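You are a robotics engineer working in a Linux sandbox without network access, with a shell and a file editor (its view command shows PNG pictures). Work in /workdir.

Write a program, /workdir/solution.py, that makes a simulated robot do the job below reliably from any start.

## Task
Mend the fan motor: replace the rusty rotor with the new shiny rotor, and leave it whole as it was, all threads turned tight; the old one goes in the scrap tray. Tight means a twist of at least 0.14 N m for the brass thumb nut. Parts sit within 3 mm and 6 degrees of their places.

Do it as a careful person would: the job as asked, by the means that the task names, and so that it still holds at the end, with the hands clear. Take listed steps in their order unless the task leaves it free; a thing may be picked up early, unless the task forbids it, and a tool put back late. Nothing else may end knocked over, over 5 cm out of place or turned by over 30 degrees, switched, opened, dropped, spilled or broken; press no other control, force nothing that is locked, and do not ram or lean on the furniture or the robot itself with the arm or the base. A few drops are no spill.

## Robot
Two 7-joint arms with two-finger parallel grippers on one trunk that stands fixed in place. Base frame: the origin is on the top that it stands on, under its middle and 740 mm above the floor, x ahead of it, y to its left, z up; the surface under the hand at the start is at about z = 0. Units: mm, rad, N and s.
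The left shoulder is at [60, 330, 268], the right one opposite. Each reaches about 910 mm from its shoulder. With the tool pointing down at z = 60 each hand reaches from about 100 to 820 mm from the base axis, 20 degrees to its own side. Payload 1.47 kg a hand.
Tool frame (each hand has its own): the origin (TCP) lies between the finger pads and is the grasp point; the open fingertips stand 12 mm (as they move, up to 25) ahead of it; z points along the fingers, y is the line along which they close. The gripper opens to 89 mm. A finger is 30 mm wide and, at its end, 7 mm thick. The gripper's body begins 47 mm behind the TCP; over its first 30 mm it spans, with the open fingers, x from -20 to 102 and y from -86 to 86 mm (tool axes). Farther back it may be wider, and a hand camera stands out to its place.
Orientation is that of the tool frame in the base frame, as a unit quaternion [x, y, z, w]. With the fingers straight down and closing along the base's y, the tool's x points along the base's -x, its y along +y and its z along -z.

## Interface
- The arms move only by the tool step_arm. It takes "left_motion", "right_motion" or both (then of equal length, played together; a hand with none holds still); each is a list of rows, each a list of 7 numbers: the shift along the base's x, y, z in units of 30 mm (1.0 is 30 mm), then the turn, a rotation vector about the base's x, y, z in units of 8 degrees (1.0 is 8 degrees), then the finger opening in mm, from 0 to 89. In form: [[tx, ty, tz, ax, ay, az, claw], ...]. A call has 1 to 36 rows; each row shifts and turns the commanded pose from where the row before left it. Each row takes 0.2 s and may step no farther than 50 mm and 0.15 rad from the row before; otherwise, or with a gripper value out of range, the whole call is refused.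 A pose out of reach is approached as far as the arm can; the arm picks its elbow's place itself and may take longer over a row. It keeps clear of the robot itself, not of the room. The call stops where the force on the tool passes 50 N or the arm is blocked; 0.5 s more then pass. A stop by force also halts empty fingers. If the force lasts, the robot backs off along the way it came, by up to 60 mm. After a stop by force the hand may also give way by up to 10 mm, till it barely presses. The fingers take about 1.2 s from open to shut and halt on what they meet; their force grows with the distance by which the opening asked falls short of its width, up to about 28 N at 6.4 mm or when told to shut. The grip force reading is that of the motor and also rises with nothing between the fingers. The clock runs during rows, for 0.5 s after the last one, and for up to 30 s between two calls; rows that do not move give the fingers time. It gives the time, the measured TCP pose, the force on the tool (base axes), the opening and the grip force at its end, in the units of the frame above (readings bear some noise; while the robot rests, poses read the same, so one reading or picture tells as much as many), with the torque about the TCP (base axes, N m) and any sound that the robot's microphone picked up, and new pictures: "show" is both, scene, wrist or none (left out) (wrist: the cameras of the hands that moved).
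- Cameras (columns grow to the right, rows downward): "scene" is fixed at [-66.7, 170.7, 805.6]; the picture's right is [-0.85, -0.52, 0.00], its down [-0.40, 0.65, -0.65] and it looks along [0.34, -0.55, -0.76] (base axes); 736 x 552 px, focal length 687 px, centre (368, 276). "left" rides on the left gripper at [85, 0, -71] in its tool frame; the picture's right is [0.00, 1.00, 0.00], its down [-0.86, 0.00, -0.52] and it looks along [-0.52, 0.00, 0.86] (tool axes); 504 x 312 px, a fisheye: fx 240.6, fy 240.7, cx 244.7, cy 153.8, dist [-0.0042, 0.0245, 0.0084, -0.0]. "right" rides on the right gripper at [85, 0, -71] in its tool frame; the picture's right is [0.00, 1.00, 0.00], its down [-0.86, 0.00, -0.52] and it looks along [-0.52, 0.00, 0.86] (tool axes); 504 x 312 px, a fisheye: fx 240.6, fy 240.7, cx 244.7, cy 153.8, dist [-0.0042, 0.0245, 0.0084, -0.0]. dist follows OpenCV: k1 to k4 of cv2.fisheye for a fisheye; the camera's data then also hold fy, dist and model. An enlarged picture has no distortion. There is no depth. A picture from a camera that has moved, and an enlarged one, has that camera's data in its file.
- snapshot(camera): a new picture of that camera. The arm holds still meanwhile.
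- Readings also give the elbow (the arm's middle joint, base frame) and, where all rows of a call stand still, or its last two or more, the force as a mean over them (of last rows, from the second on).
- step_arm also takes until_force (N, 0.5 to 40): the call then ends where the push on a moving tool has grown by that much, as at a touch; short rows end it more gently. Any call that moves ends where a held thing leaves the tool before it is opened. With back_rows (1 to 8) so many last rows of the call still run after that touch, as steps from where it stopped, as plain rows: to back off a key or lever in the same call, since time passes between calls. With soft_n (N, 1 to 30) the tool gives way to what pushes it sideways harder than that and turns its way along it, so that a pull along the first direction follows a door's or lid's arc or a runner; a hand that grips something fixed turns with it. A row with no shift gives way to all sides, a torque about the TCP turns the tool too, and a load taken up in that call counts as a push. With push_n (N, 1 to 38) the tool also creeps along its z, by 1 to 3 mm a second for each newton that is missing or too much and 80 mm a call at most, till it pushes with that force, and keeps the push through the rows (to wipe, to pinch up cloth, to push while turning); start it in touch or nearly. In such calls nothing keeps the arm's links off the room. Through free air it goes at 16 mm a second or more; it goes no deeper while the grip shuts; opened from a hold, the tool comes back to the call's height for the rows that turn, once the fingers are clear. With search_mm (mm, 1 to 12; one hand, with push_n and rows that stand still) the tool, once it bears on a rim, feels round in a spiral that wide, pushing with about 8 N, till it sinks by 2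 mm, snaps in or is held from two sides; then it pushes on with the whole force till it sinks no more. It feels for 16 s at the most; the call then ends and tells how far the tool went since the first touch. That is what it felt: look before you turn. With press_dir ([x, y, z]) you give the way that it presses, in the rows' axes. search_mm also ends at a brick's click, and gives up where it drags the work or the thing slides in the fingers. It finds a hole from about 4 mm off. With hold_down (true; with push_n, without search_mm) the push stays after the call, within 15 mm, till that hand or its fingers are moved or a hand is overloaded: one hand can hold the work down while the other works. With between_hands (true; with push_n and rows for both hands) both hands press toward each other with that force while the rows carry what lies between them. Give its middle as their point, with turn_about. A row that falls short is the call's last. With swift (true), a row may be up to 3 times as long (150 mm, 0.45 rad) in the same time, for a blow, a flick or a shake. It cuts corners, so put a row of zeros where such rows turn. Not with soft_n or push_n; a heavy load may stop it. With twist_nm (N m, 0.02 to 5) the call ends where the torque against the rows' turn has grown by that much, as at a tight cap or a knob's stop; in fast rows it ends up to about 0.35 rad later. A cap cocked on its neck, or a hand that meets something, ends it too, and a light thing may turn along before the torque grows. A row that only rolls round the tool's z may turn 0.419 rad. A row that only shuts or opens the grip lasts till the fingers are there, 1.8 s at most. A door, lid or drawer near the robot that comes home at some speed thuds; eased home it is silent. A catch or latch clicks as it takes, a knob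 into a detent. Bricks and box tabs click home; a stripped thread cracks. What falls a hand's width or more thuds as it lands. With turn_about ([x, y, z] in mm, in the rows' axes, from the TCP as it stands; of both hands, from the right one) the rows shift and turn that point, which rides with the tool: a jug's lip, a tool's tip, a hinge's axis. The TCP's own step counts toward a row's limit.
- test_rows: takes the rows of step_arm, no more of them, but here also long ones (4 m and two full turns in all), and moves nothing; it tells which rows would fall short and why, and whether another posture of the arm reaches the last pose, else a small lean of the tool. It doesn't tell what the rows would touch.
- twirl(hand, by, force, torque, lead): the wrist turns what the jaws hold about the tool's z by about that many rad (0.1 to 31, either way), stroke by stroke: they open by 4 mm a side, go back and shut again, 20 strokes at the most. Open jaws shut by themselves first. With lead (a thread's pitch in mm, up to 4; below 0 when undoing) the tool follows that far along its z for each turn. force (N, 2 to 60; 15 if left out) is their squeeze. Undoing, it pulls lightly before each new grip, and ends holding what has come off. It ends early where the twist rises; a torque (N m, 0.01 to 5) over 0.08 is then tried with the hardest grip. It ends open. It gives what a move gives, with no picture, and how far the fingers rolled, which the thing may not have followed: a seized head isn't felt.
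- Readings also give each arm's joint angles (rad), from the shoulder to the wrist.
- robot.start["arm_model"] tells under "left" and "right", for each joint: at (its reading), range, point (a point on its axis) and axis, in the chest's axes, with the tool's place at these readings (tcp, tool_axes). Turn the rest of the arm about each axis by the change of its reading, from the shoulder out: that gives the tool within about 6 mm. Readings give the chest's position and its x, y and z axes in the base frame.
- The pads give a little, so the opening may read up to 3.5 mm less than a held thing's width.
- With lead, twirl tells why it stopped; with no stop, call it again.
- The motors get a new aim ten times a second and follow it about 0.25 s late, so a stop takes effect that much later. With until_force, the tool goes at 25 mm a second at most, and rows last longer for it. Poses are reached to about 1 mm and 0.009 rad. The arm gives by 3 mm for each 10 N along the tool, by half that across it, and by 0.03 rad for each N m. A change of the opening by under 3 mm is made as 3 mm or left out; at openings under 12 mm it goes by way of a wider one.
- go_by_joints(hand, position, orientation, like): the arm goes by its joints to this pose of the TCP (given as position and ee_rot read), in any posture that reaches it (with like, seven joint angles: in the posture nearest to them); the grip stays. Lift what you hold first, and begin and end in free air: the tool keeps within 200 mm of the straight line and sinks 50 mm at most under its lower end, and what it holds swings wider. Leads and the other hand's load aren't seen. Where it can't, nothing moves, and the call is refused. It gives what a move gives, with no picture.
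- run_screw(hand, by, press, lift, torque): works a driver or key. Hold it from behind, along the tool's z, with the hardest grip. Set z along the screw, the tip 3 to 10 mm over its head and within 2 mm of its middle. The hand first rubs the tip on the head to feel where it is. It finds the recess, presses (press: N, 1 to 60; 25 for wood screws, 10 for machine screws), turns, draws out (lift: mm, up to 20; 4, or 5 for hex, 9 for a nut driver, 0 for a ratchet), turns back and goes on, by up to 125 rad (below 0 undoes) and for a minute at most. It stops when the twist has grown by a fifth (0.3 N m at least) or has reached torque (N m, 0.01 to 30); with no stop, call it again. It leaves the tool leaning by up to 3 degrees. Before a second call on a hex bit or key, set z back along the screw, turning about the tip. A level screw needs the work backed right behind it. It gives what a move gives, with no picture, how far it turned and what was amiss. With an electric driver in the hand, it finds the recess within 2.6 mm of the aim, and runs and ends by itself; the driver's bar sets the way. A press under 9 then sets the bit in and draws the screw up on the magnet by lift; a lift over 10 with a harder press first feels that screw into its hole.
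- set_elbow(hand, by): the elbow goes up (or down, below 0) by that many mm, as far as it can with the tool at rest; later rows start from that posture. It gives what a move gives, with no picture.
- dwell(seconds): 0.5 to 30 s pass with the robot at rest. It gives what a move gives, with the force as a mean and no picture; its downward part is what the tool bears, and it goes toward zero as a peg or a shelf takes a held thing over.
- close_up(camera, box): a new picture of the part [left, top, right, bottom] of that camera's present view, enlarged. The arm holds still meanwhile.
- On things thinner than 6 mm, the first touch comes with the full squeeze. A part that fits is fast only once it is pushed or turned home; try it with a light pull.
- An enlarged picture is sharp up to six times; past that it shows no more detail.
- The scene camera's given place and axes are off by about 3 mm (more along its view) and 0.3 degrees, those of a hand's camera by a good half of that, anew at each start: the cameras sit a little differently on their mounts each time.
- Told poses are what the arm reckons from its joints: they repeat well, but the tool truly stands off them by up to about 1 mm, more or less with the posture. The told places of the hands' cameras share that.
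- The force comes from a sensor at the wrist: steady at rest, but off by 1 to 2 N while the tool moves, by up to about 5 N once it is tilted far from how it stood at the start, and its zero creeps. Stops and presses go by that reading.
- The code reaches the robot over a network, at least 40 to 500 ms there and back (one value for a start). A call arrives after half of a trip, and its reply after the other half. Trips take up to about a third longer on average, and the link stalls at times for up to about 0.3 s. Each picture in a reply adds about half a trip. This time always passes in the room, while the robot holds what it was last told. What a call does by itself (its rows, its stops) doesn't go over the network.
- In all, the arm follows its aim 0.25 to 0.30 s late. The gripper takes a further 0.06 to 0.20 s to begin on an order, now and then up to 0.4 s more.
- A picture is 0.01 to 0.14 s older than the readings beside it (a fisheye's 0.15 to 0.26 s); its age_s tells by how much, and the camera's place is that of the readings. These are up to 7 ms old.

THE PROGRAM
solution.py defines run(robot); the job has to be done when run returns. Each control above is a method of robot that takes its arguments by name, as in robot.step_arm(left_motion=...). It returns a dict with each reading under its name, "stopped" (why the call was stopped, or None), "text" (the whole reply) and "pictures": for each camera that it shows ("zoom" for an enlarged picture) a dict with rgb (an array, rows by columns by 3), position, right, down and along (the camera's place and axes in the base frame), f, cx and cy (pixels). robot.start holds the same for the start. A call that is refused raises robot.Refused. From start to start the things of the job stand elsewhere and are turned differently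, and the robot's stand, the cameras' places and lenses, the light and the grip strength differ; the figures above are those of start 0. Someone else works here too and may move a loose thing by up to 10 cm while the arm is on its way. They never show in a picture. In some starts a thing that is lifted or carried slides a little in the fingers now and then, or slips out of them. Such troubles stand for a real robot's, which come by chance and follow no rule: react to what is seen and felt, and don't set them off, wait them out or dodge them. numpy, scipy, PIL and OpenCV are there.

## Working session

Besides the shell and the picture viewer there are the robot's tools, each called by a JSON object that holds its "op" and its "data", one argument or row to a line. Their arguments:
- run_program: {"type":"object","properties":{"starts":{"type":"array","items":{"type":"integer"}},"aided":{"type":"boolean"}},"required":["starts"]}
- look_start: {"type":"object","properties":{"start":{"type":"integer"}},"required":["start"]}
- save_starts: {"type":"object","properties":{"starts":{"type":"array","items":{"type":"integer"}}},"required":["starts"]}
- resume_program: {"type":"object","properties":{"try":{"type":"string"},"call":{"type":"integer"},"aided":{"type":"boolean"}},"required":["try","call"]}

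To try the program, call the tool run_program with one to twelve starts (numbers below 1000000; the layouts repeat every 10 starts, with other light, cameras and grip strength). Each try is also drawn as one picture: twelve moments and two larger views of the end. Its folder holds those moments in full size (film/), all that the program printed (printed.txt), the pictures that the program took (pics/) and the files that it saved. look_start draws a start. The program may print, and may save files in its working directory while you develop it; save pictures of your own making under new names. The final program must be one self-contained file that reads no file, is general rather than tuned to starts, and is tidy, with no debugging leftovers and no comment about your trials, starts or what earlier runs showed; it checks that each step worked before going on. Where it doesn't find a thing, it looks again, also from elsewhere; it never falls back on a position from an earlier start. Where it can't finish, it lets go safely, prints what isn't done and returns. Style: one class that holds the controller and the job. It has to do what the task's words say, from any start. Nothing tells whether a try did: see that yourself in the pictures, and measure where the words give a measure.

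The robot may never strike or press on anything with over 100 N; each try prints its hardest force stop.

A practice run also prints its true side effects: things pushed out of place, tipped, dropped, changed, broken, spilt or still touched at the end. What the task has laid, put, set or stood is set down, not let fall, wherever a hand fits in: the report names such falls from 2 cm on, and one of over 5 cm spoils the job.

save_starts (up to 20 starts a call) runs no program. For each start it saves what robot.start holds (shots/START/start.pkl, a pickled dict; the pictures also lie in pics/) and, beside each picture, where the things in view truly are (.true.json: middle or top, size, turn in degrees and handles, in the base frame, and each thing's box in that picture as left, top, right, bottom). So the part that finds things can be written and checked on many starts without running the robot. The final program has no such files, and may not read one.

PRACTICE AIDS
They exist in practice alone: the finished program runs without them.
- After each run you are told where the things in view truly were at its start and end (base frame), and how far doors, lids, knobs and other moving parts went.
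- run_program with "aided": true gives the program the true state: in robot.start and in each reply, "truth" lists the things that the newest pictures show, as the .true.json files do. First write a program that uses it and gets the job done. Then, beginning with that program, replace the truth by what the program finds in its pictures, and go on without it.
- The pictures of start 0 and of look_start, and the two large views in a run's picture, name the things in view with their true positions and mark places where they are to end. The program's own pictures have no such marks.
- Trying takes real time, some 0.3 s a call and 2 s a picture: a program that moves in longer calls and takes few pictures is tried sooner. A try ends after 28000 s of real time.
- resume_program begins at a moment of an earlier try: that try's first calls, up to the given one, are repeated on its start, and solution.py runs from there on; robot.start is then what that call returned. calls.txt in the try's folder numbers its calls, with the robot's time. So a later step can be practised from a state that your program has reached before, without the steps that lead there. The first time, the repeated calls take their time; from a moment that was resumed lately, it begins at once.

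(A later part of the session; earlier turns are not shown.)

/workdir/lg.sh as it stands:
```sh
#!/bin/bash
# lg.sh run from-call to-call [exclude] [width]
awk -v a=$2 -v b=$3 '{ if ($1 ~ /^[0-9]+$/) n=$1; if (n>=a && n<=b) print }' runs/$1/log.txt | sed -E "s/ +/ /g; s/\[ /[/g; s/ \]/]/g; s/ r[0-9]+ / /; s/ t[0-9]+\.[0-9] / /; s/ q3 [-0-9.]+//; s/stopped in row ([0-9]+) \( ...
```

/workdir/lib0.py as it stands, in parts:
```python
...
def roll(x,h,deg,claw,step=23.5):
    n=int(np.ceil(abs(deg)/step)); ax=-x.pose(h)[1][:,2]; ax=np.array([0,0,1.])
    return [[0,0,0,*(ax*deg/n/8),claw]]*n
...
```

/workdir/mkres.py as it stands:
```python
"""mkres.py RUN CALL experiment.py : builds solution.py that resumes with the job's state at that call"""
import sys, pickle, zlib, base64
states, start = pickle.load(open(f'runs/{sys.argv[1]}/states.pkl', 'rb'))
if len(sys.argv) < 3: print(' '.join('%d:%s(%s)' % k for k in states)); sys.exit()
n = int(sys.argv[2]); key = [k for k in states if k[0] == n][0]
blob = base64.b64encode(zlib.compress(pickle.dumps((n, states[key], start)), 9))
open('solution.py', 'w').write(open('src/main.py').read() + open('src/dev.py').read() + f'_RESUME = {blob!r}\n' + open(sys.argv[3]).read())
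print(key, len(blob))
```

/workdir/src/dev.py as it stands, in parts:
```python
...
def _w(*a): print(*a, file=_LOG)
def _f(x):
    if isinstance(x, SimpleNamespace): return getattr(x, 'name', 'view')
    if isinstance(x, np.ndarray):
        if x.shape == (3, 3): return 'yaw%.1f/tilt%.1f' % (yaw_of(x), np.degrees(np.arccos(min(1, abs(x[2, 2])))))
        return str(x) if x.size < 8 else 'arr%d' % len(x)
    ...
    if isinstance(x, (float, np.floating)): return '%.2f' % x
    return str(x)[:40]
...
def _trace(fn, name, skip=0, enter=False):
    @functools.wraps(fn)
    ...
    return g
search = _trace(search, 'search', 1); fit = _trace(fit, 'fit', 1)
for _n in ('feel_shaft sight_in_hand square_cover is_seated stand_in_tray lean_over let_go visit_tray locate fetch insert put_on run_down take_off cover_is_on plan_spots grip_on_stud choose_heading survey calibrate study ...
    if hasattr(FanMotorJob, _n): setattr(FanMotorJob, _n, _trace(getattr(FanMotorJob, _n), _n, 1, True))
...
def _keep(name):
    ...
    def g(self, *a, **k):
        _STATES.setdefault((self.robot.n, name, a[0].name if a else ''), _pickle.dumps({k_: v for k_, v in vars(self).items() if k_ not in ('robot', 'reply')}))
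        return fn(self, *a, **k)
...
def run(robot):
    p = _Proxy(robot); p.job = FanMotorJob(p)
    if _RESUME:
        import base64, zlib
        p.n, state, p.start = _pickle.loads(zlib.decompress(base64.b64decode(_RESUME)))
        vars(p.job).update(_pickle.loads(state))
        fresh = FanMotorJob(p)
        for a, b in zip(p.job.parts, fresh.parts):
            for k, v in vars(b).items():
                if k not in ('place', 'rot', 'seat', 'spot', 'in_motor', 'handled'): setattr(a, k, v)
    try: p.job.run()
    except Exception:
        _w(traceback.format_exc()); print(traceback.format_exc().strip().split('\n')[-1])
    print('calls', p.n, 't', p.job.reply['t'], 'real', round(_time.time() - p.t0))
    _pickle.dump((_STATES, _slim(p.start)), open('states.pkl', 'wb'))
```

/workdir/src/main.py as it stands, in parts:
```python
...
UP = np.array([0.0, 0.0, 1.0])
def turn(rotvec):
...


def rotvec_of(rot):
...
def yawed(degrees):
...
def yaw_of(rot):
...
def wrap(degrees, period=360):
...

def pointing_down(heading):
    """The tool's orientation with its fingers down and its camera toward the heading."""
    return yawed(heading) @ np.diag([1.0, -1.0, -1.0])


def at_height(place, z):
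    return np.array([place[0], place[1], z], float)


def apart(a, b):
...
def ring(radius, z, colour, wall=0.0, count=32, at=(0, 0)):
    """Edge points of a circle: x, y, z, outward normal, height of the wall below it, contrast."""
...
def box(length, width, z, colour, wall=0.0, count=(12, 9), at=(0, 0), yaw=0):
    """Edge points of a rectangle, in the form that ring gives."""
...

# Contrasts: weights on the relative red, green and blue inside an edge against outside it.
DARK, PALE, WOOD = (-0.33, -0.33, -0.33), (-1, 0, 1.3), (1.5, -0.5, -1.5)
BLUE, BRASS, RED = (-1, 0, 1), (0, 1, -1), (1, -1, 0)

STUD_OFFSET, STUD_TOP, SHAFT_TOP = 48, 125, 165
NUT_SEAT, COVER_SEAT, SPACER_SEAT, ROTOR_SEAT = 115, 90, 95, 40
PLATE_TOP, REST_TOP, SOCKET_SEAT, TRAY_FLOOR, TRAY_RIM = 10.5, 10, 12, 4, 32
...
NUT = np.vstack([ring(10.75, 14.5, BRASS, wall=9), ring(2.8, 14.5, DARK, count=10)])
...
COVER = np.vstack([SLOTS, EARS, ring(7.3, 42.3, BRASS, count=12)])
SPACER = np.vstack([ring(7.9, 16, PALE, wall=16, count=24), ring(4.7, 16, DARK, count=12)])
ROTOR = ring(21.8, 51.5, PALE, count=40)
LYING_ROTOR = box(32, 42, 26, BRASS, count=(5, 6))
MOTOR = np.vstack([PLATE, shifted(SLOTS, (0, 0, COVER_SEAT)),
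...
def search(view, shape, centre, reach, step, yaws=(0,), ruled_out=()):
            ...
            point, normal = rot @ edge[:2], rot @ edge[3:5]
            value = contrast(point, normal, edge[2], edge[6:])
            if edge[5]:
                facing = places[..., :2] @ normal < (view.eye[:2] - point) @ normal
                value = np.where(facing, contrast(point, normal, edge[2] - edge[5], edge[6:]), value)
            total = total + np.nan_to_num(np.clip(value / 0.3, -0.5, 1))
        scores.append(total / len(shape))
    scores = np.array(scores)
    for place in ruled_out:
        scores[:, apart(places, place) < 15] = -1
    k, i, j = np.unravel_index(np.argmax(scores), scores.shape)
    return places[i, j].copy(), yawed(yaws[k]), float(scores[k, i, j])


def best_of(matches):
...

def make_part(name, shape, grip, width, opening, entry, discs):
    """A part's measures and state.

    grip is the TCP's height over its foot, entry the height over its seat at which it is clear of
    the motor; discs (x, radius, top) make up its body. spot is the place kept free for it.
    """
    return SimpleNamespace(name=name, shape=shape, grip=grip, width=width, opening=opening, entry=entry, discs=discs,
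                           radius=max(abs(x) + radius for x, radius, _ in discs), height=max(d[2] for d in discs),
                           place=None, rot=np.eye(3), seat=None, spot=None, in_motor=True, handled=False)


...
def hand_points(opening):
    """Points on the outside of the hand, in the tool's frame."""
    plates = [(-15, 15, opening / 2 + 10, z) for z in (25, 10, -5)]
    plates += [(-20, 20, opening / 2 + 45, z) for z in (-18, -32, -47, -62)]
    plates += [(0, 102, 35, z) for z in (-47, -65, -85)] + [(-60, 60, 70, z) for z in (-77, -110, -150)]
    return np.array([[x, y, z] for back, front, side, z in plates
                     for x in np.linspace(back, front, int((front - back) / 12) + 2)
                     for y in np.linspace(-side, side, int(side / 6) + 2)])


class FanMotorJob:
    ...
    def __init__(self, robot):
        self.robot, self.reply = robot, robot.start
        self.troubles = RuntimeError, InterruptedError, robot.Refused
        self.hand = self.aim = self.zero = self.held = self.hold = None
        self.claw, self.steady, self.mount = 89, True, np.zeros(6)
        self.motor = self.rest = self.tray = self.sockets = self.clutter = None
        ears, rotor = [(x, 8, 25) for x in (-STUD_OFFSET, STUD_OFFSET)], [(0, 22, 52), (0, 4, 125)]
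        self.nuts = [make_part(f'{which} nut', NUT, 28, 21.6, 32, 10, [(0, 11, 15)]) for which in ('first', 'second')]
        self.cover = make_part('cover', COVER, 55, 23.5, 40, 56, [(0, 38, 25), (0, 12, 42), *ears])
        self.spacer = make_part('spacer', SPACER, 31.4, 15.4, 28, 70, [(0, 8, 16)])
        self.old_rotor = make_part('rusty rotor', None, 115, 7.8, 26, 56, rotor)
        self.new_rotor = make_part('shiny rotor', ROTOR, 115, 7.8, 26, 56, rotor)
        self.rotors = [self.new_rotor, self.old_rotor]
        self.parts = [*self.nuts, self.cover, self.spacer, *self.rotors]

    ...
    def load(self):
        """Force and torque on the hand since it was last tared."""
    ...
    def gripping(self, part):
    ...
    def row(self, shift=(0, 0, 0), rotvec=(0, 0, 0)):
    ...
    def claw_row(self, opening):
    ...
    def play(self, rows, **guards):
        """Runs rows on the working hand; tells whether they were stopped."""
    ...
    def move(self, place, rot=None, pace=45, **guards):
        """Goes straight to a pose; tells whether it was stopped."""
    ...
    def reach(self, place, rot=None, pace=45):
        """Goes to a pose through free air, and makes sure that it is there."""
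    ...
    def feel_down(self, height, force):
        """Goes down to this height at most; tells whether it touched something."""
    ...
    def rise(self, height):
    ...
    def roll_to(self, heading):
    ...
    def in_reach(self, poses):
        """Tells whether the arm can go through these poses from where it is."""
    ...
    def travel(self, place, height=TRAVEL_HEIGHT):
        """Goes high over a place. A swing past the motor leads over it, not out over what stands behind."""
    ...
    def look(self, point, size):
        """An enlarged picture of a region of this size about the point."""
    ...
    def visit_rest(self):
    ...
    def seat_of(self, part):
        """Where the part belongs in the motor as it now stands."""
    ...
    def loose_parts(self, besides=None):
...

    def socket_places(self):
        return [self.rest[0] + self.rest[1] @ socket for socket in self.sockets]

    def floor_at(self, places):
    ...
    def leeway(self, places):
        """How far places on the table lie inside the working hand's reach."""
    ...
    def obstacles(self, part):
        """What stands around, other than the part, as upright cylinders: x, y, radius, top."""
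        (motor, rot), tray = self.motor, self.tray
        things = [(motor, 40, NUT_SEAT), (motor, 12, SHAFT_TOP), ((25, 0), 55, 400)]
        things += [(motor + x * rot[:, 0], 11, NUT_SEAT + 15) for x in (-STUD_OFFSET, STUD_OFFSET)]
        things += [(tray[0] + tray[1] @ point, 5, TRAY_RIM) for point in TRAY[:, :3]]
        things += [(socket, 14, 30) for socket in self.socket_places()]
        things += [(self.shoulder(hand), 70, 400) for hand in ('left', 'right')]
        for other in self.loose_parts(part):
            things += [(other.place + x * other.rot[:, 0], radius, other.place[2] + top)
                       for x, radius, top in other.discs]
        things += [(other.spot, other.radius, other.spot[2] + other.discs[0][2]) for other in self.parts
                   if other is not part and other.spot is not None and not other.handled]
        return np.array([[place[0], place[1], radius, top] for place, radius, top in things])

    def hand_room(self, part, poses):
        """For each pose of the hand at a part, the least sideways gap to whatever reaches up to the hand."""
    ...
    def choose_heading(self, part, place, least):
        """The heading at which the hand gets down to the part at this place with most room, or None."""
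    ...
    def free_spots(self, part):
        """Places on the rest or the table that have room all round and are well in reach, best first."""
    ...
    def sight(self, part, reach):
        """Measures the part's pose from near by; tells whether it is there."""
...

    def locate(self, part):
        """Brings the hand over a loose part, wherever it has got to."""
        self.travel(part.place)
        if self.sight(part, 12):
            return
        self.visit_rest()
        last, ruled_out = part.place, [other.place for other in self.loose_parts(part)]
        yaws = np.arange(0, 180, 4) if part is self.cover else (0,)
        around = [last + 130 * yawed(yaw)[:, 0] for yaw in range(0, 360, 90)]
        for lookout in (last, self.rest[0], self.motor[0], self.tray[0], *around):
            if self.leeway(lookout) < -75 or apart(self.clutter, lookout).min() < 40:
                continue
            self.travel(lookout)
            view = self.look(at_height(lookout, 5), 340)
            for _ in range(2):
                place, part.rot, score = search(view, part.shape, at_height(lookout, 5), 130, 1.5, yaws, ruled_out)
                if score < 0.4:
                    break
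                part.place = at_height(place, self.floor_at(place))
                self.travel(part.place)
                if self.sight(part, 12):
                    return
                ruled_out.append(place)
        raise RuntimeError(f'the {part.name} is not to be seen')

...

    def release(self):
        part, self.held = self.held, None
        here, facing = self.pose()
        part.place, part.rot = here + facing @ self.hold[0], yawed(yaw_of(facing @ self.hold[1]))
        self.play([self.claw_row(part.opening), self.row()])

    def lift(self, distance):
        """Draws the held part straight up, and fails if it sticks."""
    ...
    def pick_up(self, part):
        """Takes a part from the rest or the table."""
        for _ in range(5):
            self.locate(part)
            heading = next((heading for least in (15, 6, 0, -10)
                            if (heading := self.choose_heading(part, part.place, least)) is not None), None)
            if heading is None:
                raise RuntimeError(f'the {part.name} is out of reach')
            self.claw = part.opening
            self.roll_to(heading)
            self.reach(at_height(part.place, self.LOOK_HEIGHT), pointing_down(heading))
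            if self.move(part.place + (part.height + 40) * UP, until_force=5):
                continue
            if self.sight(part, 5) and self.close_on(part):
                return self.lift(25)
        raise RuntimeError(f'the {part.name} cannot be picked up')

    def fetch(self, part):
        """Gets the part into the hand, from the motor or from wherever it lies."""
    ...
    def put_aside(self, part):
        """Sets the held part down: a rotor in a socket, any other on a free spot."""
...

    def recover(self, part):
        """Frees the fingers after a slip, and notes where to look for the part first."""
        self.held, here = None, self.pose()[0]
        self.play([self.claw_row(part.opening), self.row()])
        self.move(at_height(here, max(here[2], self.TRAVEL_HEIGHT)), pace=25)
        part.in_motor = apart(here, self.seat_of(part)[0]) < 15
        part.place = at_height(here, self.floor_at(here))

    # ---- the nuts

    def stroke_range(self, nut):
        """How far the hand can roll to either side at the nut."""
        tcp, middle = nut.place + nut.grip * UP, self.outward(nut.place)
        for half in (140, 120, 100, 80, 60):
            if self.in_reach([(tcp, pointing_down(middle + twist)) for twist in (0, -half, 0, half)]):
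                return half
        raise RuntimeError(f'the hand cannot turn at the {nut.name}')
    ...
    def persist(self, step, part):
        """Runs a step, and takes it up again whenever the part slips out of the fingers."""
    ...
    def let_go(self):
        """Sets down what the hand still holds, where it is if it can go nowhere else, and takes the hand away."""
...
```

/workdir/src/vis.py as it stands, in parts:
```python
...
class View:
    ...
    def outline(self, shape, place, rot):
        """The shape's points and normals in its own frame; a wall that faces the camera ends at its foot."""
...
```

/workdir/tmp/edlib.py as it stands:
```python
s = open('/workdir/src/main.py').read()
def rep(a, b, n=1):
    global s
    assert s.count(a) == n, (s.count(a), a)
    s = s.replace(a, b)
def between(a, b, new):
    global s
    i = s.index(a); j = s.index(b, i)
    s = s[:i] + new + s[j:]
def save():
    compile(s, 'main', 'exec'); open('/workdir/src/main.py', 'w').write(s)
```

View /workdir/tmp/m.png

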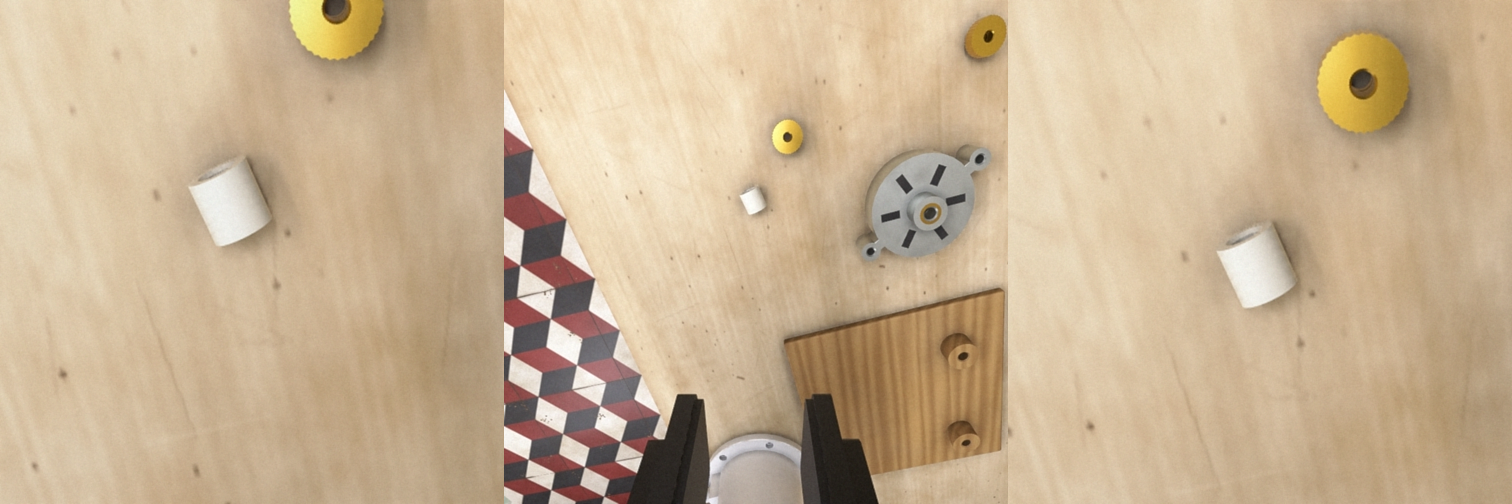

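```bash
cd /workdir && cp src/main.py src/main_v4.py && cat > tmp/e12.py <<'E'
from edlib import *
between("def pointing_down(", "def at_height", '''def pointing_down(heading, lean=0):
    """The tool's orientation with its fingers down and its camera toward the heading; a lean raises the camera."""
    return yawed(heading) @ turn([0, -np.radians(lean), 0]) @ np.diag([1.0, -1.0, -1.0])


''')
rep('''# Contrasts: weights''', '''def outline(part, tilt, yaw, line_of_sight):
    """Edge points of a round part that rests with its top tilted toward the yaw; the origin is under its thickest."""
    colour, middle = part.colour, np.mean(part.discs[0][2:])
    rot, mask, height = yawed(yaw) @ turn([0, np.radians(tilt), 0]), np.zeros((1000, 1000), np.uint8), 0
    for _, radius, *ends in part.discs:
        points = np.vstack([ring(radius, z - middle, colour)[:, :3] for z in ends]) @ rot.T
        flat = points[:, :2] - points[:, 2:] * line_of_sight[:2] / line_of_sight[2]
        cv2.fillConvexPoly(mask, cv2.convexHull(np.int32(4 * flat + 500.5)), 1)
        height = max(height, -points[:, 2].min())
    rim = (cv2.findContours(mask, cv2.RETR_EXTERNAL, cv2.CHAIN_APPROX_NONE)[0][0][:, 0] - 500) / 4
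    normals = (np.roll(rim, -4, 0) - np.roll(rim, 4, 0))[:, ::-1] * [-1, 1]
    shape = np.array([[*point, height, *normal / np.linalg.norm(normal), 0, *colour]
                      for point, normal in list(zip(rim, normals))[::len(rim) // 48]])
    bore = part.shape[np.hypot(part.shape[:, 0], part.shape[:, 1]) < 5]
    return shape if tilt % 180 else np.vstack([shape, bore])


# Contrasts: weights''')
rep("""BLUE, BRASS, RED = (-1, 0, 1), (0, 1, -1), (1, -1, 0)
""", """BLUE, BRASS, RED = (-1, 0, 1), (0, 1, -1), (1, -1, 0)
WHITE, RUST = (0, 0, 1.2), (0, -0.5, -0.5)
""")
rep("""LYING_ROTOR = box(""", """RUSTY_ROTOR = ring(21.8, 51.5, RUST, count=40)
LYING_ROTOR = box(""")
rep('''    for place in ruled_out:
        scores[:, apart(places, place) < 15] = -1
''', '''    for place, radius, *_ in ruled_out:
        scores[:, apart(places, place) < radius + 4] = -1
''')
between("def make_part(", "@cache", '''def make_part(name, shape, colour, discs, tilts, grip, width, opening, entry):
    """A part's measures and state.

    discs (x, radius, foot, top) make up its body, the thickest first; tilts are those at which it can
    come to rest. grip is the TCP's height over its foot, entry the height over its seat at which it is
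    clear of the motor. spot is the place kept free for it; a stray part may lie in any of its tilts.
    """
    return SimpleNamespace(
        name=name, shape=shape, colour=colour, discs=discs, tilts=tilts, grip=grip, width=width, opening=opening,
        entry=entry, radius=max(abs(disc[0]) + disc[1] for disc in discs), height=max(disc[3] for disc in discs),
        place=None, rot=np.eye(3), tilt=0, seat=None, spot=None, in_motor=True, handled=False, stray=False)


''')
rep("[(-60, 60, 70, z) for z in (-77, -110, -150)]", "[(-60, 60, 70, z) for z in range(-77, -300, -36)]")
between("        ears, rotor = [", "        self.rotors =", '''        nut, rotor = [(0, 10.75, 5, 14.5), (0, 6, 0, 5)], [(0, 22, 20, 51.5), (0, 4, 0, 125)]
        cover = [(0, 38, 0, 25), (0, 12, 25, 42), (-STUD_OFFSET, 8, 20, 25), (STUD_OFFSET, 8, 20, 25)]
        self.nuts = [make_part(f'{which} nut', NUT, BRASS, nut, (0, 45, 90, 180), 28, 21.6, 32, 10)
                     for which in ('first', 'second')]
        self.cover = make_part('cover', COVER, PALE, cover, (0,), 55, 23.5, 40, 56)
        self.spacer = make_part('spacer', SPACER, WHITE, [(0, 8, 0, 16)], (0, 90), 31.4, 15.4, 28, 70)
        self.old_rotor = make_part('rusty rotor', RUSTY_ROTOR, RUST, rotor, (0, 90), 115, 7.8, 26, 56)
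        self.new_rotor = make_part('shiny rotor', ROTOR, PALE, rotor, (0, 90), 115, 7.8, 26, 56)
''')
rep('''    def socket_places(self):''', '''    def loose_discs(self, besides):
        """The loose parts as upright cylinders: place, radius, top."""
        return [(part.place + x * part.rot[:, 0], radius, part.place[2] + top) for part in self.loose_parts(besides)
                for x, radius, _, top in (part.discs[:1] if part.tilt else part.discs)]

    def motor_top(self):
        return at_height(self.motor[0], NUT_SEAT if self.cover.in_motor else COVER_SEAT + 1)

    def socket_places(self):''')
rep("things = [(motor, 40, NUT_SEAT), (motor, 12, SHAFT_TOP), ((25, 0), 55, 400)]", "things = [(motor, 40, self.motor_top()[2] - 3), (motor, 8, SHAFT_TOP), ((25, 0), 55, 400)]")
rep('''        for other in self.loose_parts(part):
            things += [(other.place + x * other.rot[:, 0], radius, other.place[2] + top)
                       for x, radius, top in other.discs]
''', '''        things += self.loose_discs(part)
''')
rep("other.spot[2] + other.discs[0][2])", "other.spot[2] + other.discs[0][3])")
between("    def locate(self", "    def release(", '''    def sight_stray(self, part, reach):
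        """Finds out where and how a stray part lies; tells whether it is there."""
        size, outward = max(part.height, 2 * part.radius), self.outward(part.place)
        view = self.look(part.place + part.radius * UP, 1.5 * size + 2 * reach + 20)
        place, _, score, tilt, yaw = best_of(
            (*search(view, outline(part, tilt, yaw, part.place - view.eye), part.place, reach, 0.5 + size / 80), tilt, yaw)
            for tilt in part.tilts for yaw in outward + np.arange(0, 360, min(400 / size, 10) if tilt % 180 else 360))
        if score > 0.6:
            part.place, part.rot, part.tilt = place, yawed(yaw), tilt
        return score > 0.6

    def candidates(self, part):
        """Looks round the work place, and yields the places that may hold the part."""
        last, ruled_out = at_height(part.place, 5), self.loose_discs(part)
        shape, step, yaws = ring(0.9 * part.radius + 1, part.radius, part.colour), part.radius / 4, (0,)
        if part is self.cover:
            shape, step, yaws = COVER, 1.5, range(0, 180, 4)
        lookouts = [last, self.motor_top(), self.motor[0], self.rest[0], self.tray[0]]
        lookouts += [last + distance * yawed(yaw)[:, 0] for distance in (130, 260) for yaw in range(0, 360, 60)]
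        for lookout in lookouts:
            if self.leeway(lookout) < -85 or apart(self.clutter, lookout).min() < 40 and lookout is not last:
                continue
            self.travel(lookout)
            view, on_motor = self.look(lookout, 340), lookout[2] > TRAY_RIM
            for _ in range(3):
                place, part.rot, score = search(view, shape, lookout, 36 if on_motor else 130, step, yaws, ruled_out)
                if score < 0.4:
                    break
                if self.leeway(place) > -85:
                    yield place if on_motor else at_height(place, self.floor_at(place))
                ruled_out.append((place, 6))

    def locate(self, part):
        """Brings the hand over a loose part, wherever it has got to."""
        self.travel(part.place)
        if self.sight(part, 12):
            return
        self.visit_rest()
        part.stray = part is not self.cover
        for part.place in self.candidates(part):
            self.travel(part.place)
            if (self.sight_stray if part.stray else self.sight)(part, 12):
                return
        raise RuntimeError(f'the {part.name} is not to be seen')

    def close_on(self, part, pose=None):
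        """Lowers the open fingers round the part and shuts them; tells whether they hold it."""
        tcp, facing = pose or (part.place + part.grip * UP, pointing_down(yaw_of(self.aim[1])))
        self.reach(at_height(tcp, self.aim[0][2]), facing)
        if self.move(tcp, until_force=4):
            return False
        self.play([self.claw_row(0), self.row()])
        if not self.gripping(part):
            self.play([self.claw_row(part.opening)])
            return False
        here, facing = self.pose()
        self.held, self.hold = part, (facing.T @ (part.place - here) * [1, 0, 1], facing.T @ part.rot)
        part.handled = True
        return True

''')
rep('''        for _ in range(5):
            self.locate(part)
            heading = next((heading for least in (15, 6, 0, -10)
                            if (heading := self.choose_heading(part, part.place, least)) is not None), None)
''', '''        for _ in range(10):
            self.locate(part)
            if part.stray:
                self.rescue(part)
                continue
            heading = next((heading for least in (15, 6, 0, -10, -22)
                            if (heading := self.choose_heading(part, part.place, least)) is not None), None)
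''')
rep('''            if heading is None:
                raise RuntimeError(f'the {part.name} is out of reach')
''', '''            if heading is None:
                part.stray = part is not self.cover
                continue
''')
between("    def recover(self", "    # ---- the nuts", '''    # ---- parts that have fallen

    def recover(self, part):
        """Frees the fingers after a slip, and notes where to look for the part first."""
        self.held, here = None, self.pose()[0]
        self.play([self.claw_row(part.opening), self.row()])
        self.straighten()
        part.in_motor = apart(here, self.seat_of(part)[0]) < 15
        part.place, part.tilt, part.stray = at_height(here, self.floor_at(here)), 0, part.shape is NUT

    def straighten(self):
        """Takes the hand up, and out of any lean."""
        self.rise(self.TRAVEL_HEIGHT)
        self.move(self.aim[0], pointing_down(yaw_of(self.aim[1])))

    def first_feasible(self, part, poses, least):
        """The first of these poses of the hand that has this much room and is in reach from above, or None."""
        for (tcp, facing), room in zip(poses, self.hand_room(part, poses)):
            above, heading = at_height(tcp, self.TRAVEL_HEIGHT), yaw_of(facing)
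            route = [(above, pointing_down(self.outward(tcp))), (above, pointing_down(heading)), (above, facing)]
            if room > least and abs(wrap(heading - self.outward(tcp))) < 150 and self.in_reach([*route, (tcp, facing)]):
                return tcp, facing
        return None

    def hover(self, tcp, facing):
        """Brings the hand from above to a little over a pose."""
        self.travel(tcp)
        self.roll_to(yaw_of(facing))
        self.reach(self.aim[0], facing)
        self.move(tcp + 45 * UP, until_force=8)

    def stray_grip(self, part):
        """A pose in which the fingers reach to the floor and shut across the part; leaned, where it lies in a corner."""
        poses, is_rotor = [], part in self.rotors
        point = part.place + part.radius * UP + 74 * is_rotor * part.rot[:, 0]
        for lean, x in ((0, 0 if is_rotor else -7), (-25, 4)):
            ahead = self.FINGERS - (part.radius - 2 + (15 - x) * np.sin(np.radians(lean))) / np.cos(np.radians(lean))
            for twist in (0, 180) if part.tilt % 180 else sorted(range(-135, 136, 15), key=abs):
                facing = pointing_down(yaw_of(part.rot) + twist, lean)
                poses.append((point - facing @ (x, 0, ahead), facing))
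        for least in (6, 0, -8, -22):
            if pose := self.first_feasible(part, poses, least):
                return pose
        raise RuntimeError(f'the {part.name} is out of reach')

    def rescue(self, part):
        """Brings a stray part a step nearer to standing upright in the open."""
        self.claw = part.opening
        for _ in range(4):
            if part in self.rotors and not part.tilt:
                part.stray = False
                return
            self.hover(*self.stray_grip(part))
            if not self.sight_stray(part, 8):
                break
            tcp, facing = self.stray_grip(part)
            lean = np.degrees(np.arcsin(facing[2, 0]))
            if not part.tilt and lean > -1 and part.place[2] in (0, REST_TOP):
                part.stray = False
                break
            if np.linalg.norm(rotvec_of(facing @ self.aim[1].T)) < 0.4 and self.close_on(part, (tcp, facing)):
                if part in self.rotors:
                    return self.stand_rotor_up(part)
                top_rises = part is self.spacer or part.tilt == 180 or facing[:, 0] @ part.rot[:, 0] > 0
                return self.set_down_leaned(part, min(lean + part.tilt * top_rises, 66))
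            self.straighten()
        self.straighten()

    def set_down_leaned(self, part, lean):
        """Sets the held part on a free spot with the hand leaned, from where it tips onto its nearest face."""
        self.lift(25)
        self.straighten()
        spots = self.free_spots(part)[::5]
        poses = [(spot + 12 * UP - 20 * facing[:, 2], facing) for spot in spots for twist in (90, -90, 125, -125, 60, -60)
                 for facing in [pointing_down(self.outward(spot) + twist, lean)]]
        pose = self.first_feasible(part, poses, 10)
        if not pose:
            raise RuntimeError(f'there is no room to stand the {part.name} up')
        self.hover(*pose)
        self.feel_down(pose[0][2] - 12, 2.5)
        self.release()
        part.place, part.tilt = pose[0] - 12 * UP + 20 * pose[1][:, 2], 0
        part.place[2] = self.floor_at(part.place)
        self.straighten()

    def stand_rotor_up(self, rotor):
        """Draws a lying rotor up by the end of its shaft, walks the hand over its foot, and puts it in a socket."""
        floor, footward = rotor.place[2], -rotor.rot[:, 0]
        self.lift(115)
        self.move(self.aim[0], pointing_down(yaw_of(self.aim[1])))
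        self.feel_down(floor + 70, 2)
        shift = np.sqrt(max(110 ** 2 - (self.aim[0][2] - floor - 7) ** 2, 0))
        for _ in range(4):
            self.move(self.aim[0] + shift * footward, pace=2, push_n=4)
            rotor.place = under_hand = at_height(self.aim[0], floor)
            self.sight(rotor, 12)
            shift = 1.9 * (rotor.place - under_hand) @ footward
            if abs(shift) < 2:
                break
        self.hold, rotor.tilt, rotor.stray = ((self.aim[0][2] - floor) * UP, self.aim[1].T), 0, False
        self.put_aside(rotor)

''')
save()
E
cd tmp && python e12.py && cd .. && sed -i "s/^for _n in ('feel_shaft/for _n in ('sight_stray rescue stray_grip set_down_leaned stand_rotor_up hover feel_shaft/" src/dev.py && python - <<'E'
s=open('/workdir/src/dev.py').read()
s=s.replace("search = _trace(search, 'search', 1); fit","_search0 = search; _search1 = _trace(search, 'search', 1)\nimport sys as _sys\ndef search(*a, **k): return (_search0 if _sys._getframe(1).f_code.co_name == '<genexpr>' else _search1)(*a, **k)\n_best0 = best_of\ndef best_of(ms):\n    ms = list(ms); b = _best0(ms)\n    _w('      -> best', _f(b), {t: round(max(m[2] for m in ms if m[3] == t), 2) for t in {m[3] for m in ms}} if len(b) > 3 else '')\n    return b\nfit")
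s=s.replace("p.n, state, p.start = _pickle.loads(zlib.decompress(base64.b64decode(_RESUME)))","_, p.n, state, p.start = min(_pickle.loads(zlib.decompress(base64.b64decode(_RESUME))), key=lambda e: abs(e[0] - robot.start['t']))")
s=s.replace("if k not in ('place', 'rot', 'seat', 'spot', 'in_motor', 'handled'): setattr(a, k, v)","if k not in ('place', 'rot', 'seat', 'spot', 'in_motor', 'handled', 'tilt', 'stray') or not hasattr(a, k): setattr(a, k, v)")
s=s.replace("if k_ not in ('robot', 'reply')","if k_ not in ('robot', 'reply', 'troubles')")
s=s.replace("vars(p.job).update(_pickle.loads(state))","vars(p.job).update(_pickle.loads(state)); p.job.troubles = RuntimeError, InterruptedError, p.Refused")
open('/workdir/src/dev.py','w').write(s)
open('/workdir/mkres.py','w').write('''"""mkres.py RUN  |  mkres.py experiment.py RUN:CALL ... : builds solution.py that resumes with the job's state at those calls"""
import sys, pickle, zlib, base64
if len(sys.argv) < 3: print(' '.join('%d:%s(%s)' % k for k in pickle.load(open(f'runs/{sys.argv[1]}/states.pkl', 'rb'))[0])); sys.exit()
out = []
for a in sys.argv[2:]:
    run, n = a.split(':'); n = int(n)
    states, start = pickle.load(open(f'runs/{run}/states.pkl', 'rb'))
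    key = [k for k in states if k[0] == n][0]
    refused = k = 0
    for l in open(f'runs/{run}/log.txt'):
        w = l.split()
        if w and w[0].isdigit(): k = int(w[0])
        if 'REFUSED' in l and k < n: refused += 1
    t = [float(l.split()[1]) for l in open(f'runs/{run}/calls.txt') if l.split()[0] == str(n + refused)][0]
    out.append((t, n, states[key], start)); print(run, key, 'call', n + refused, t)
blob = base64.b64encode(zlib.compress(pickle.dumps(out), 9))
open('solution.py', 'w').write(open('src/main.py').read() + open('src/dev.py').read() + f'_RESUME = {blob!r}\\n' + open(sys.argv[1]).read())
''')
E
grep -n " 203 step\| 205 step\| 206 go" runs/018_start64/log.txt | cut -c1-60; sed -n '146,149p;204,209p' runs/018_start64/calls.txt; tail -2 runs/018_start64/calls.txt; python - <<'E'
import pickle,pickletools
st,_=pickle.load(open('/workdir/runs/018_start64/states.pkl','rb'))
b=next(iter(st.values()))
i=b.find(b'troubles'); print(b[i:i+130])
E
for r in 70 41 79 72; do python mkres.py 018_start$r | tr ' ' '\n' | grep -E "scrap|put_on" | tr '\n' ' '; echo; done
```

```text
441:   203 step1 t364.5 r727 [160.4 609.5  55.7] yaw70.3/til
445:   205 step9 t368.5 r731 [160.5 609.2 280.9] yaw70.3/til
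449:   206 go_b t369.4 r732 [160.6 609.3 280. ] yaw70.2/tilt
146 282.0 s step_arm
147 284.8 s step_arm
148 285.8 s dwell
149 285.9 s close_up
204 366.1 s step_arm
205 368.5 s step_arm
206 369.4 s go_by_joints
207 370.5 s dwell
208 370.5 s close_up
209 372.6 s go_by_joints
224 389.0 s step_arm
225 390.4 s step_arm
b'troubles\x94\x8c\x08builtins\x94\x8c\x0cRuntimeError\x94\x93\x94h\x02\x8c\x10InterruptedError\x94\x93\x94\x8c\x08__main__\x94\x8c\x07Refused\x94\x93\x94\x87\x94\x8c\x04hand\x94\x8c\x04left\x94\x8c\x03aim\x94\x8c\x16numpy._core.multiarray\x94'
140:scrap(rusty 165:put_on(shiny 192:put_on(spacer) 214:put_on(cover) 240:put_on(second 305:put_on(first 
143:scrap(rusty 168:put_on(shiny 195:put_on(spacer) 218:put_on(cover) 244:put_on(second 297:put_on(first 
130:scrap(rusty 156:put_on(shiny 183:put_on(spacer) 205:put_on(cover) 231:put_on(second 293:put_on(first 
148:scrap(rusty 173:put_on(shiny 200:put_on(spacer) 223:put_on(cover) 254:put_on(second 312:put_on(first 
```

```bash
cd /workdir && sed -i 's/n + refused/n/g' mkres.py
cat > tmp/x1.py <<'E'
def _drop(self, part, place, height, heading=None, lean=0):
    self.travel(place)
    heading = self.outward(place) + (heading or 0)
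    self.roll_to(heading)
    self.reach(self.aim[0], pointing_down(heading, lean))
    self.move(at_height(place, height), pace=25)
    self.held = None
    _w('#### DROP', part.name)
    self.recover(part)
def _run(self):
    if self.robot.n == 203:
        self.recover(self.spacer)
        self.persist(self.put_on, self.spacer)
        nut = self.nuts[0]
        self.pick_up(nut)
        _w('#### LEAN nut'); self.set_down_leaned(nut, 66); nut.stray = True
        self.persist(self.take_off, nut)
    else:
        r = self.old_rotor
        r.seat = self.new_rotor.seat = at_height(self.cover.seat[0], ROTOR_SEAT), np.eye(3)
        self.fetch(r)
        _drop(self, r, np.array([320., -420, 0]), 150, 90, 15)
        try: self.persist(self.scrap, r)
        except RuntimeError as e: print(e); self.let_go()
        r = self.new_rotor
        self.pick_up(r)
        _drop(self, r, np.array([330., -140, 0]), 160, 90, 15)
        self.persist(self.put_on, r)
FanMotorJob.run = _run
E
python mkres.py tmp/x1.py 018_start64:203 018_start70:140
```

```text
018_start64 (203, 'recover', 'spacer') call 203 364.5
018_start70 (140, 'scrap', 'rusty rotor') call 140 264.8
```

{"op": "resume_program", "data": {
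  "try": "018_start64",
  "call": 203,
  "aided": true
}}

```text
start 64: the program ran to its end; ended at 683 s after 189 calls; force stops 0; side effects: none; picture: runs/019_start64/film.png
truly, at the start (base frame, mm): fan motor body middle [219.0, 93.0, 63.0], turned -84.0 degrees; shiny rotor middle [286.0, 328.0, 75.0], turned -94.0 degrees; motor end cover middle [219.0, 93.0, 111.0], turned -84.0 degrees; brass thumb nut middle [214.0, 141.0, 122.0], turned -84.0 degrees; brass thumb nut middle [225.0, 45.0, 122.0], turned -84.0 degrees; rusty rotor middle [219.0, 93.0, 103.0], turned -84.0 degrees; scrap tray top [186.0, -169.0, 4.0], turned -93.0 degrees; fan motor leaflet middle [451.0, 85.0, 133.0], turned -94.0 degrees; motor parts rest middle [235.0, 387.0, 15.0], turned -94.0 degrees; blue work t-shirt middle [518.0, 467.0, 43.0], its own corners (two of the hem, then the upper outer ends) [[629.0, 387.0, 2.0], [525.0, 468.0, 1.0], [562.0, 594.0, 1.0], [516.0, 355.0, 1.0]], the middle of its top edge [405.0, 511.0, 4.0], 14% lying open; scrap tray middle [186.0, -169.0, 16.0], turned -93.0 degrees
truly, at the end (base frame, mm): fan motor body middle [220.0, 93.0, 63.0], turned -84.0 degrees; shiny rotor middle [219.0, 93.0, 103.0], turned 73.0 degrees; nylon spacer middle [219.0, 93.0, 103.0], turned -93.0 degrees; motor end cover middle [280.0, 580.0, 21.0], turned 25.0 degrees; brass thumb nut middle [200.0, 660.0, 8.0], turned -54.0 degrees; brass thumb nut middle [340.0, 670.0, 8.0], turned -41.0 degrees; rusty rotor middle [184.0, -156.0, 26.0], turned 176.0 degrees; scrap tray top [186.0, -169.0, 4.0], turned -93.0 degrees; motor parts rest middle [235.0, 387.0, 15.0], turned -94.0 degrees; blue work t-shirt middle [518.0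, 467.0, 43.0], its own corners (two of the hem, then the upper outer ends) [[629.0, 387.0, 2.0], [525.0, 468.0, 1.0], [562.0, 594.0, 1.0], [516.0, 355.0, 1.0]], the middle of its top edge [405.0, 511.0, 4.0], 14% lying open
the first nut slipped out of the fingers
calls 392 t 682.5 real 613
```

{"op": "resume_program", "data": {
  "try": "018_start70",
  "call": 140,
  "aided": true
}}

```text
start 70: the program ran to its end; ended at 1044 s after 699 calls; force stops 0; side effects: none; picture: runs/020_start70/film.png
truly, at the start (base frame, mm): fan motor body middle [207.0, -288.0, 63.0], turned -92.0 degrees; shiny rotor middle [272.0, -86.0, 75.0], turned -88.0 degrees; motor end cover middle [207.0, -288.0, 111.0], turned -92.0 degrees; brass thumb nut middle [209.0, -241.0, 122.0], turned -92.0 degrees; brass thumb nut middle [206.0, -336.0, 122.0], turned -92.0 degrees; rusty rotor middle [207.0, -288.0, 103.0], turned -92.0 degrees; scrap tray top [231.0, -563.0, 4.0], turned -109.0 degrees; scrap tray middle [231.0, -563.0, 16.0], turned -109.0 degrees; motor parts rest middle [215.0, -34.0, 15.0], turned -88.0 degrees; blue work t-shirt middle [464.0, 145.0, 43.0], its own corners (two of the hem, then the upper outer ends) [[587.0, 86.0, 2.0], [471.0, 148.0, 1.0], [486.0, 278.0, 1.0], [481.0, 35.0, 1.0]], the middle of its top edge [345.0, 170.0, 4.0], 14% lying open; fan motor leaflet middle [473.0, -287.0, 133.0], turned -84.0 degrees
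truly, at the end (base frame, mm): fan motor body middle [207.0, -289.0, 63.0], turned -92.0 degrees; shiny rotor middle [324.0, -196.0, 22.0], turned -12.0 degrees; nylon spacer middle [139.0, -111.0, 18.0], turned -38.0 degrees; motor end cover middle [180.0, -31.0, 31.0], turned -40.0 degrees; brass thumb nut middle [350.0, -610.0, 8.0], turned 179.0 degrees; brass thumb nut middle [250.0, 100.0, 8.0], turned -87.0 degrees; rusty rotor middle [299.0, -471.0, 30.0], turned -24.0 degrees; scrap tray top [235.0, -564.0, 4.0], turned -109.0 degrees; fan motor leaflet middle [476.0, -288.0, 133.0], turned -85.0 degrees; scrap tray middle [235.0, -564.0, 16.0], turned -109.0 degrees; blue work t-shirt middle [464.0, 145.0, 43.0], its own corners (two of the hem, then the upper outer ends) [[587.0, 86.0, 2.0], [471.0, 148.0, 1.0], [486.0, 278.0, 1.0], [481.0, 35.0, 1.0]], the middle of its top edge [345.0, 170.0, 4.0], 14% lying open
the rusty rotor cannot be picked up
RuntimeError: the shiny rotor is not to be seen
calls 839 t 1043.9 real 1311
```

```bash
cd /workdir && ./lg.sh 019_start64 203 400 'close_up|fit arr|== (sight|stray_grip|hover|close_on|choose|visit|release|locate)|-> (sight|choose|close_on)|go_b|step[0-9]+ .*op [0-9.]+ [0-9.]+ *$|every row is in reach|T (parts|fan|scrap)' 150 | head -120
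```

```text
== put_on spacer
== pick_up spacer
 T nylon spacer (159,609,8,33,0)
 -> search arr36 [160.8 610.2 0.] 12 => ([160. 609.4 0.] yaw-137.5 0.72)
 212 step4 [159.1 608.8 56.3] yaw70.3/tilt0.2 F [0.2 0.4 0.] T [-0.08 0.03 0.] op 28.1 0.1 uf5 
 -> search arr36 [160. 608.97 0.] 5 => ([159.2 609.77 0.] yaw-137.5 0.70)
 216 step1 [159.3 609.1 31.] yaw70.3 F [0.2 0.6 0.1] T [-0.09 0.03 0.] op 28.1 0.0 uf4 
 218 step1 [158.6 609.8 56.4] yaw70.3 F [0.2 0.3 0.] T [-0.05 0.02 -0.01] op 15.2 28.9 uf9 
 T nylon spacer (159,610,33,33,0)
 T nylon spacer (158,610,256,33,0)
 T nylon spacer (221,93,258,-93,0)
== insert spacer [219.46 92.94 95.] (-2 8)
 225 step23 [219.2 92.9 125.] yaw-56.3/tilt0.1 F [0. 0.8 0.7] T [-0.07 0.02 -0.01] op 15.2 27.6 uf4 TOUCH23
 -> insert => True
== is_seated spacer
 -> is_seated => True
== pick_up first nut
 -> search arr42 [200.39 658.77 0.] 12 => ([201.19 657.97 0.] yaw-102.3 0.98)
 234 step4 [201.7 657.7 55.] yaw66.7/tilt0.2 F [0.5 0.6 0.2] T [-0.09 0.08 0.] op 31.7 0.1 uf5 
 -> search arr42 [201.14 658.61 0.] 5 => ([200.34 658.61 0.] yaw-102.3 1.00)
 238 step1 [200.9 658.5 28.3] yaw66.7/tilt0.2 F [0.1 0.5 0.3] T [-0.08 0.01 0.] op 31.7 0.1 uf4 
 T nut (201,659,8,-26,0) (340,670,8,-41,0)
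 240 step1 [200.8 658.4 53.5] yaw66.7/tilt0.2 F [0.5 0.3 -0.2] T [-0.06 0.07 -0.01] op 22.1 28.5 uf9 
 T nut (201,658,33,-26,0) (340,670,8,-41,0)
#### LEAN nut
== set_down_leaned first nut 66
 241 step1 [200.2 658.7 78.7] yaw66.7/tilt0.2 F [0.4 0.3 -0.1] T [-0.05 0.05 0.] op 22.1 28.3 uf9 
 T nut (200,659,58,-26,0) (340,670,8,-41,0)
 T nut (201,659,261,-26,0) (340,670,8,-41,0)
 T nut (201,659,260,-26,0) (340,670,8,-41,0)
 T nut (222,666,259,-29,0) (340,670,8,-41,0)
 T nut (221,666,259,-156,0) (340,670,8,-41,0)
 T nut (230,650,272,-154,66) (340,670,8,-41,0)
 248 step5 [222. 666.3 65.3] yaw-63.8/tilt66.0 F [-0.1 3.2 2.7] T [0.19 0.17 -0.17] op 22.1 28.0 uf8 
 T nut (230,650,57,-154,66) (340,670,8,-41,0)
 249 step15 [221.5 666.7 24.4] yaw-63.9/tilt65.9 F [-0.3 2.9 3.3] T [0.17 0.16 -0.16] op 22.1 27.9 uf2.5 TOUCH13
 T nut (230,650,16,-154,66) (340,670,8,-41,0)
 T nut (227,653,11,-153,90) (340,670,8,-41,0)
== take_off first nut
== fetch first nut
== pick_up first nut
 -> search arr42 [230. 650. 0.] 12 => ([226.8 654.8 0.] yaw141.5 0.56)
 -> search arr32 [230. 650. 5.] 130 => ([227.31 652.69 5.] yaw0.0 0.94)
 -> best ([226.54 654.99 0.] yaw0.0 0.92 90 112.59) {0: 0.57, 90: 0.92, 180: 0.6, 45: 0.69}
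== rescue first nut
 -> stray_grip => ([223.85 661.46 27.4] yaw112.6)
 269 step5 [223. 661.7 71.8] yaw112.3/tilt0.3 F [0.2 0.2 0.] T [-0.04 0.03 -0.01] op 31.7 0.0 uf8 
 -> best ([226.54 654.23 0.] yaw0.0 0.97 45 412.87) {0: 0.83, 90: 0.94, 180: 0.76, 45: 0.97}
 -> stray_grip => ([230.77 659.81 27.4] yaw52.9)
 -> stray_grip => ([230.77 659.81 27.4] yaw52.9)
 279 step5 [231.1 659.9 71.6] yaw53.1/tilt0.5 F [0.4 0.2 0.3] T [-0.03 0.05 0.] op 31.7 0.1 uf8 
 -> best ([226.54 654.99 0.] yaw0.0 0.88 90 112.81) {0: 0.56, 90: 0.88, 180: 0.55, 45: 0.68}
 -> stray_grip => ([223.83 661.45 27.4] yaw112.8)
 -> stray_grip => ([223.83 661.45 27.4] yaw112.8)
 289 step5 [223.5 660.7 72.6] yaw112.6/tilt0.2 F [0.3 0. -0.1] T [0. 0.06 0.] op 31.7 0.0 uf8 
 -> best ([226.54 654.23 0.] yaw0.0 0.97 45 142.87) {0: 0.85, 90: 0.96, 180: 0.77, 45: 0.97}
 -> stray_grip => ([220.96 658.45 27.4] yaw142.9)
 -> stray_grip => ([220.96 658.45 27.4] yaw142.9)
 299 step5 [221.4 658.7 72.2] yaw142.7/tilt0.1 F [0.5 0. -0.1] T [-0.01 0.06 0.] op 31.7 0.1 uf8 
 -> best ([226.54 654.23 0.] yaw0.0 0.99 45 152.81) {0: 0.81, 90: 0.93, 180: 0.73, 45: 0.99}
 -> stray_grip => ([220.32 657.42 27.4] yaw152.8)
 304 step2 [220.9 657.7 26.7] yaw152.6/tilt0.2 F [0.4 0.1 0.1] T [0. 0.05 -0.01] op 31.7 0.0 uf4 
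 T nut (226,653,11,-153,90) (340,670,8,-41,0)
== set_down_leaned first nut 45.00
 306 step1 [220.7 657.9 51.7] yaw152.7/tilt0.2 F [0.2 0.2 -0.2] T [-0.03 0.03 -0.01] op 22.8 28.4 uf9 
 T nut (226,653,36,-153,90) (340,670,8,-41,0)
 T nut (226,653,264,-153,90) (340,670,8,-41,0)
 T nut (226,653,263,-153,90) (340,670,8,-41,0)
 T nut (180,648,264,123,90) (340,670,8,-41,0)
 T nut (190,654,264,-110,90) (340,670,8,-41,0)
 T nut (177,651,265,-111,55) (340,670,8,-41,0)
 313 step5 [183.7 654. 70.7] yaw-163.9/tilt45.4 F [1.7 0.5 -1.8] T [-0.09 0.32 0.01] op 22.8 28.0 uf8 
 T nut (177,651,55,-111,55) (340,670,8,-41,0)
 314 step15 [183.6 654.2 28.1] yaw-164.0/tilt45.4 F [1.9 0.3 -0.6] T [-0.11 0.29 0.01] op 22.8 27.9 uf2.5 TOUCH13
 T nut (178,651,13,-111,55) (340,670,8,-41,0)
 T nut (179,650,10,-111,48) (340,670,8,-41,0)
 -> search arr42 [170. 650. 0.] 12 => ([178. 651.6 0.] yaw-163.7 0.73)
 -> search arr32 [170. 650. 5.] 130 => ([178.06 652.69 5.] yaw0.0 1.00)
 -> best ([178.83 651.15 0.] yaw0.0 1.00 45 69.90) {0: 0.81, 90: 0.73, 180: 0.8, 45: 1.0}
== rescue first nut
 -> stray_grip => ([181.24 657.72 27.4] yaw69.9)
 333 step5 [180.8 657.2 72.3] yaw69.5/tilt0.3 F [0.5 0.1 0.] T [-0.01 0.08 -0.01] op 31.7 0.1 uf8 
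 -> best ([177.29 650.38 0.] yaw0.0 0.99 45 139.69) {0: 0.77, 90: 0.88, 180: 0.67, 45: 0.99}
 -> stray_grip => ([171.96 654.91 27.4] yaw139.7)
 -> stray_grip => ([171.96 654.91 27.4] yaw139.7)
 343 step5 [172.2 654.9 72.3] yaw139.8/tilt0.2 F [0.4 0.4 -0.2] T [-0.06 0.06 -0.01] op 31.7 0.0 uf8 
 -> best ([177.29 651.92 0.] yaw0.0 1.00 45 119.89) {0: 0.85, 90: 0.98, 180: 0.82, 45: 1.0}
 -> stray_grip => ([173.81 657.99 27.4] yaw119.9)
 348 step1 [173.8 657.3 27.1] yaw119.9/tilt0.1 F [0.4 0.1 0.] T [-0.03 0.06 0.] op 31.7 0.1 uf4 
 T nut (178,650,10,-111,49) (340,670,8,-41,0)
== set_down_leaned first nut 45.00
 350 step1 [173.9 658.1 53.1] yaw119.9 F [0.2 0.4 -0.6] T [-0.05 0.04 -0.01] op 23.8 28.2 uf9 
 T nut (178,651,36,-111,49) (340,670,8,-41,0)
 T nut (178,650,263,-111,49) (340,670,8,-41,0)
 T nut (178,651,263,-111,49) (340,670,8,-41,0)
 T nut (181,645,263,-162,49) (340,670,8,-41,0)
 T nut (192,657,263,-35,49) (340,670,8,-41,0)
 T nut (176,653,262,-35,18) (340,670,8,-41,0)
 357 step5 [182.8 653.8 70.2] yaw-164.2/tilt44.9 F [1.6 0.4 -1.4] T [-0.09 0.31 -0.01] op 0.0 12.7 uf8 stopped in row 5 (left hand): the held thing le
 T nut (186,647,8,-53,0) (340,670,8,-41,0)
== recover first nut
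== take_off first nut
== fetch first nut
== pick_up first nut
 -> search arr42 [182.8 653.8 0.] 12 => ([186. 647.4 0.] yaw119.9 0.98)
== rescue first nut
 -> stray_grip => ([182.79 653.19 27.4] yaw119.9)
 368 step5 [183.1 653. 72.] yaw119.6/tilt0.1 F [0.3 0.6 0.3] T [-0.08 0.03 0.] op 32.0 0.1 uf8 
 -> best ([186.27 646.35 0.] yaw0.0 0.98 0 68.29) {0: 0.98, 90: 0.85, 180: 0.72, 45: 0.98}
 -> stray_grip => ([188.86 652.86 27.4] yaw68.3)
 -> search arr42 [186.27 646.35 0.] 12 => ([186.27 647.15 0.] yaw68.3 0.99)
 379 step4 [186.6 647. 54.] yaw68.4/tilt0.2 F [0.4 0. 0.2] T [-0.01 0.05 -0.01] op 32.0 0.0 uf5 
 -> search arr42 [186.45 647.38 0.] 5 => ([185.65 647.38 0.] yaw68.3 1.00)
 383 step1 [185.7 647.3 27.7] yaw68.4/tilt0.2 F [0.5 0.2 0.2] T [-0.04 0.07 -0.01] op 32.0 0.1 uf4 
 385 step1 [186.3 647.3 52.4] yaw68.4/tilt0.2 F [0.1 0.4 -0.4] T [-0.05 0.02 -0.01] op 22.1 28.1 uf9 
 T nut (186,647,32,-53,0) (340,670,8,-41,0)
== put_aside first nut
 T nut (186,648,260,-53,0) (340,670,8,-41,0)
 T nut (200,660,260,-54,0) (340,670,8,-41,0)
 T nut (200,660,53,-54,0) (340,670,8,-41,0)
```

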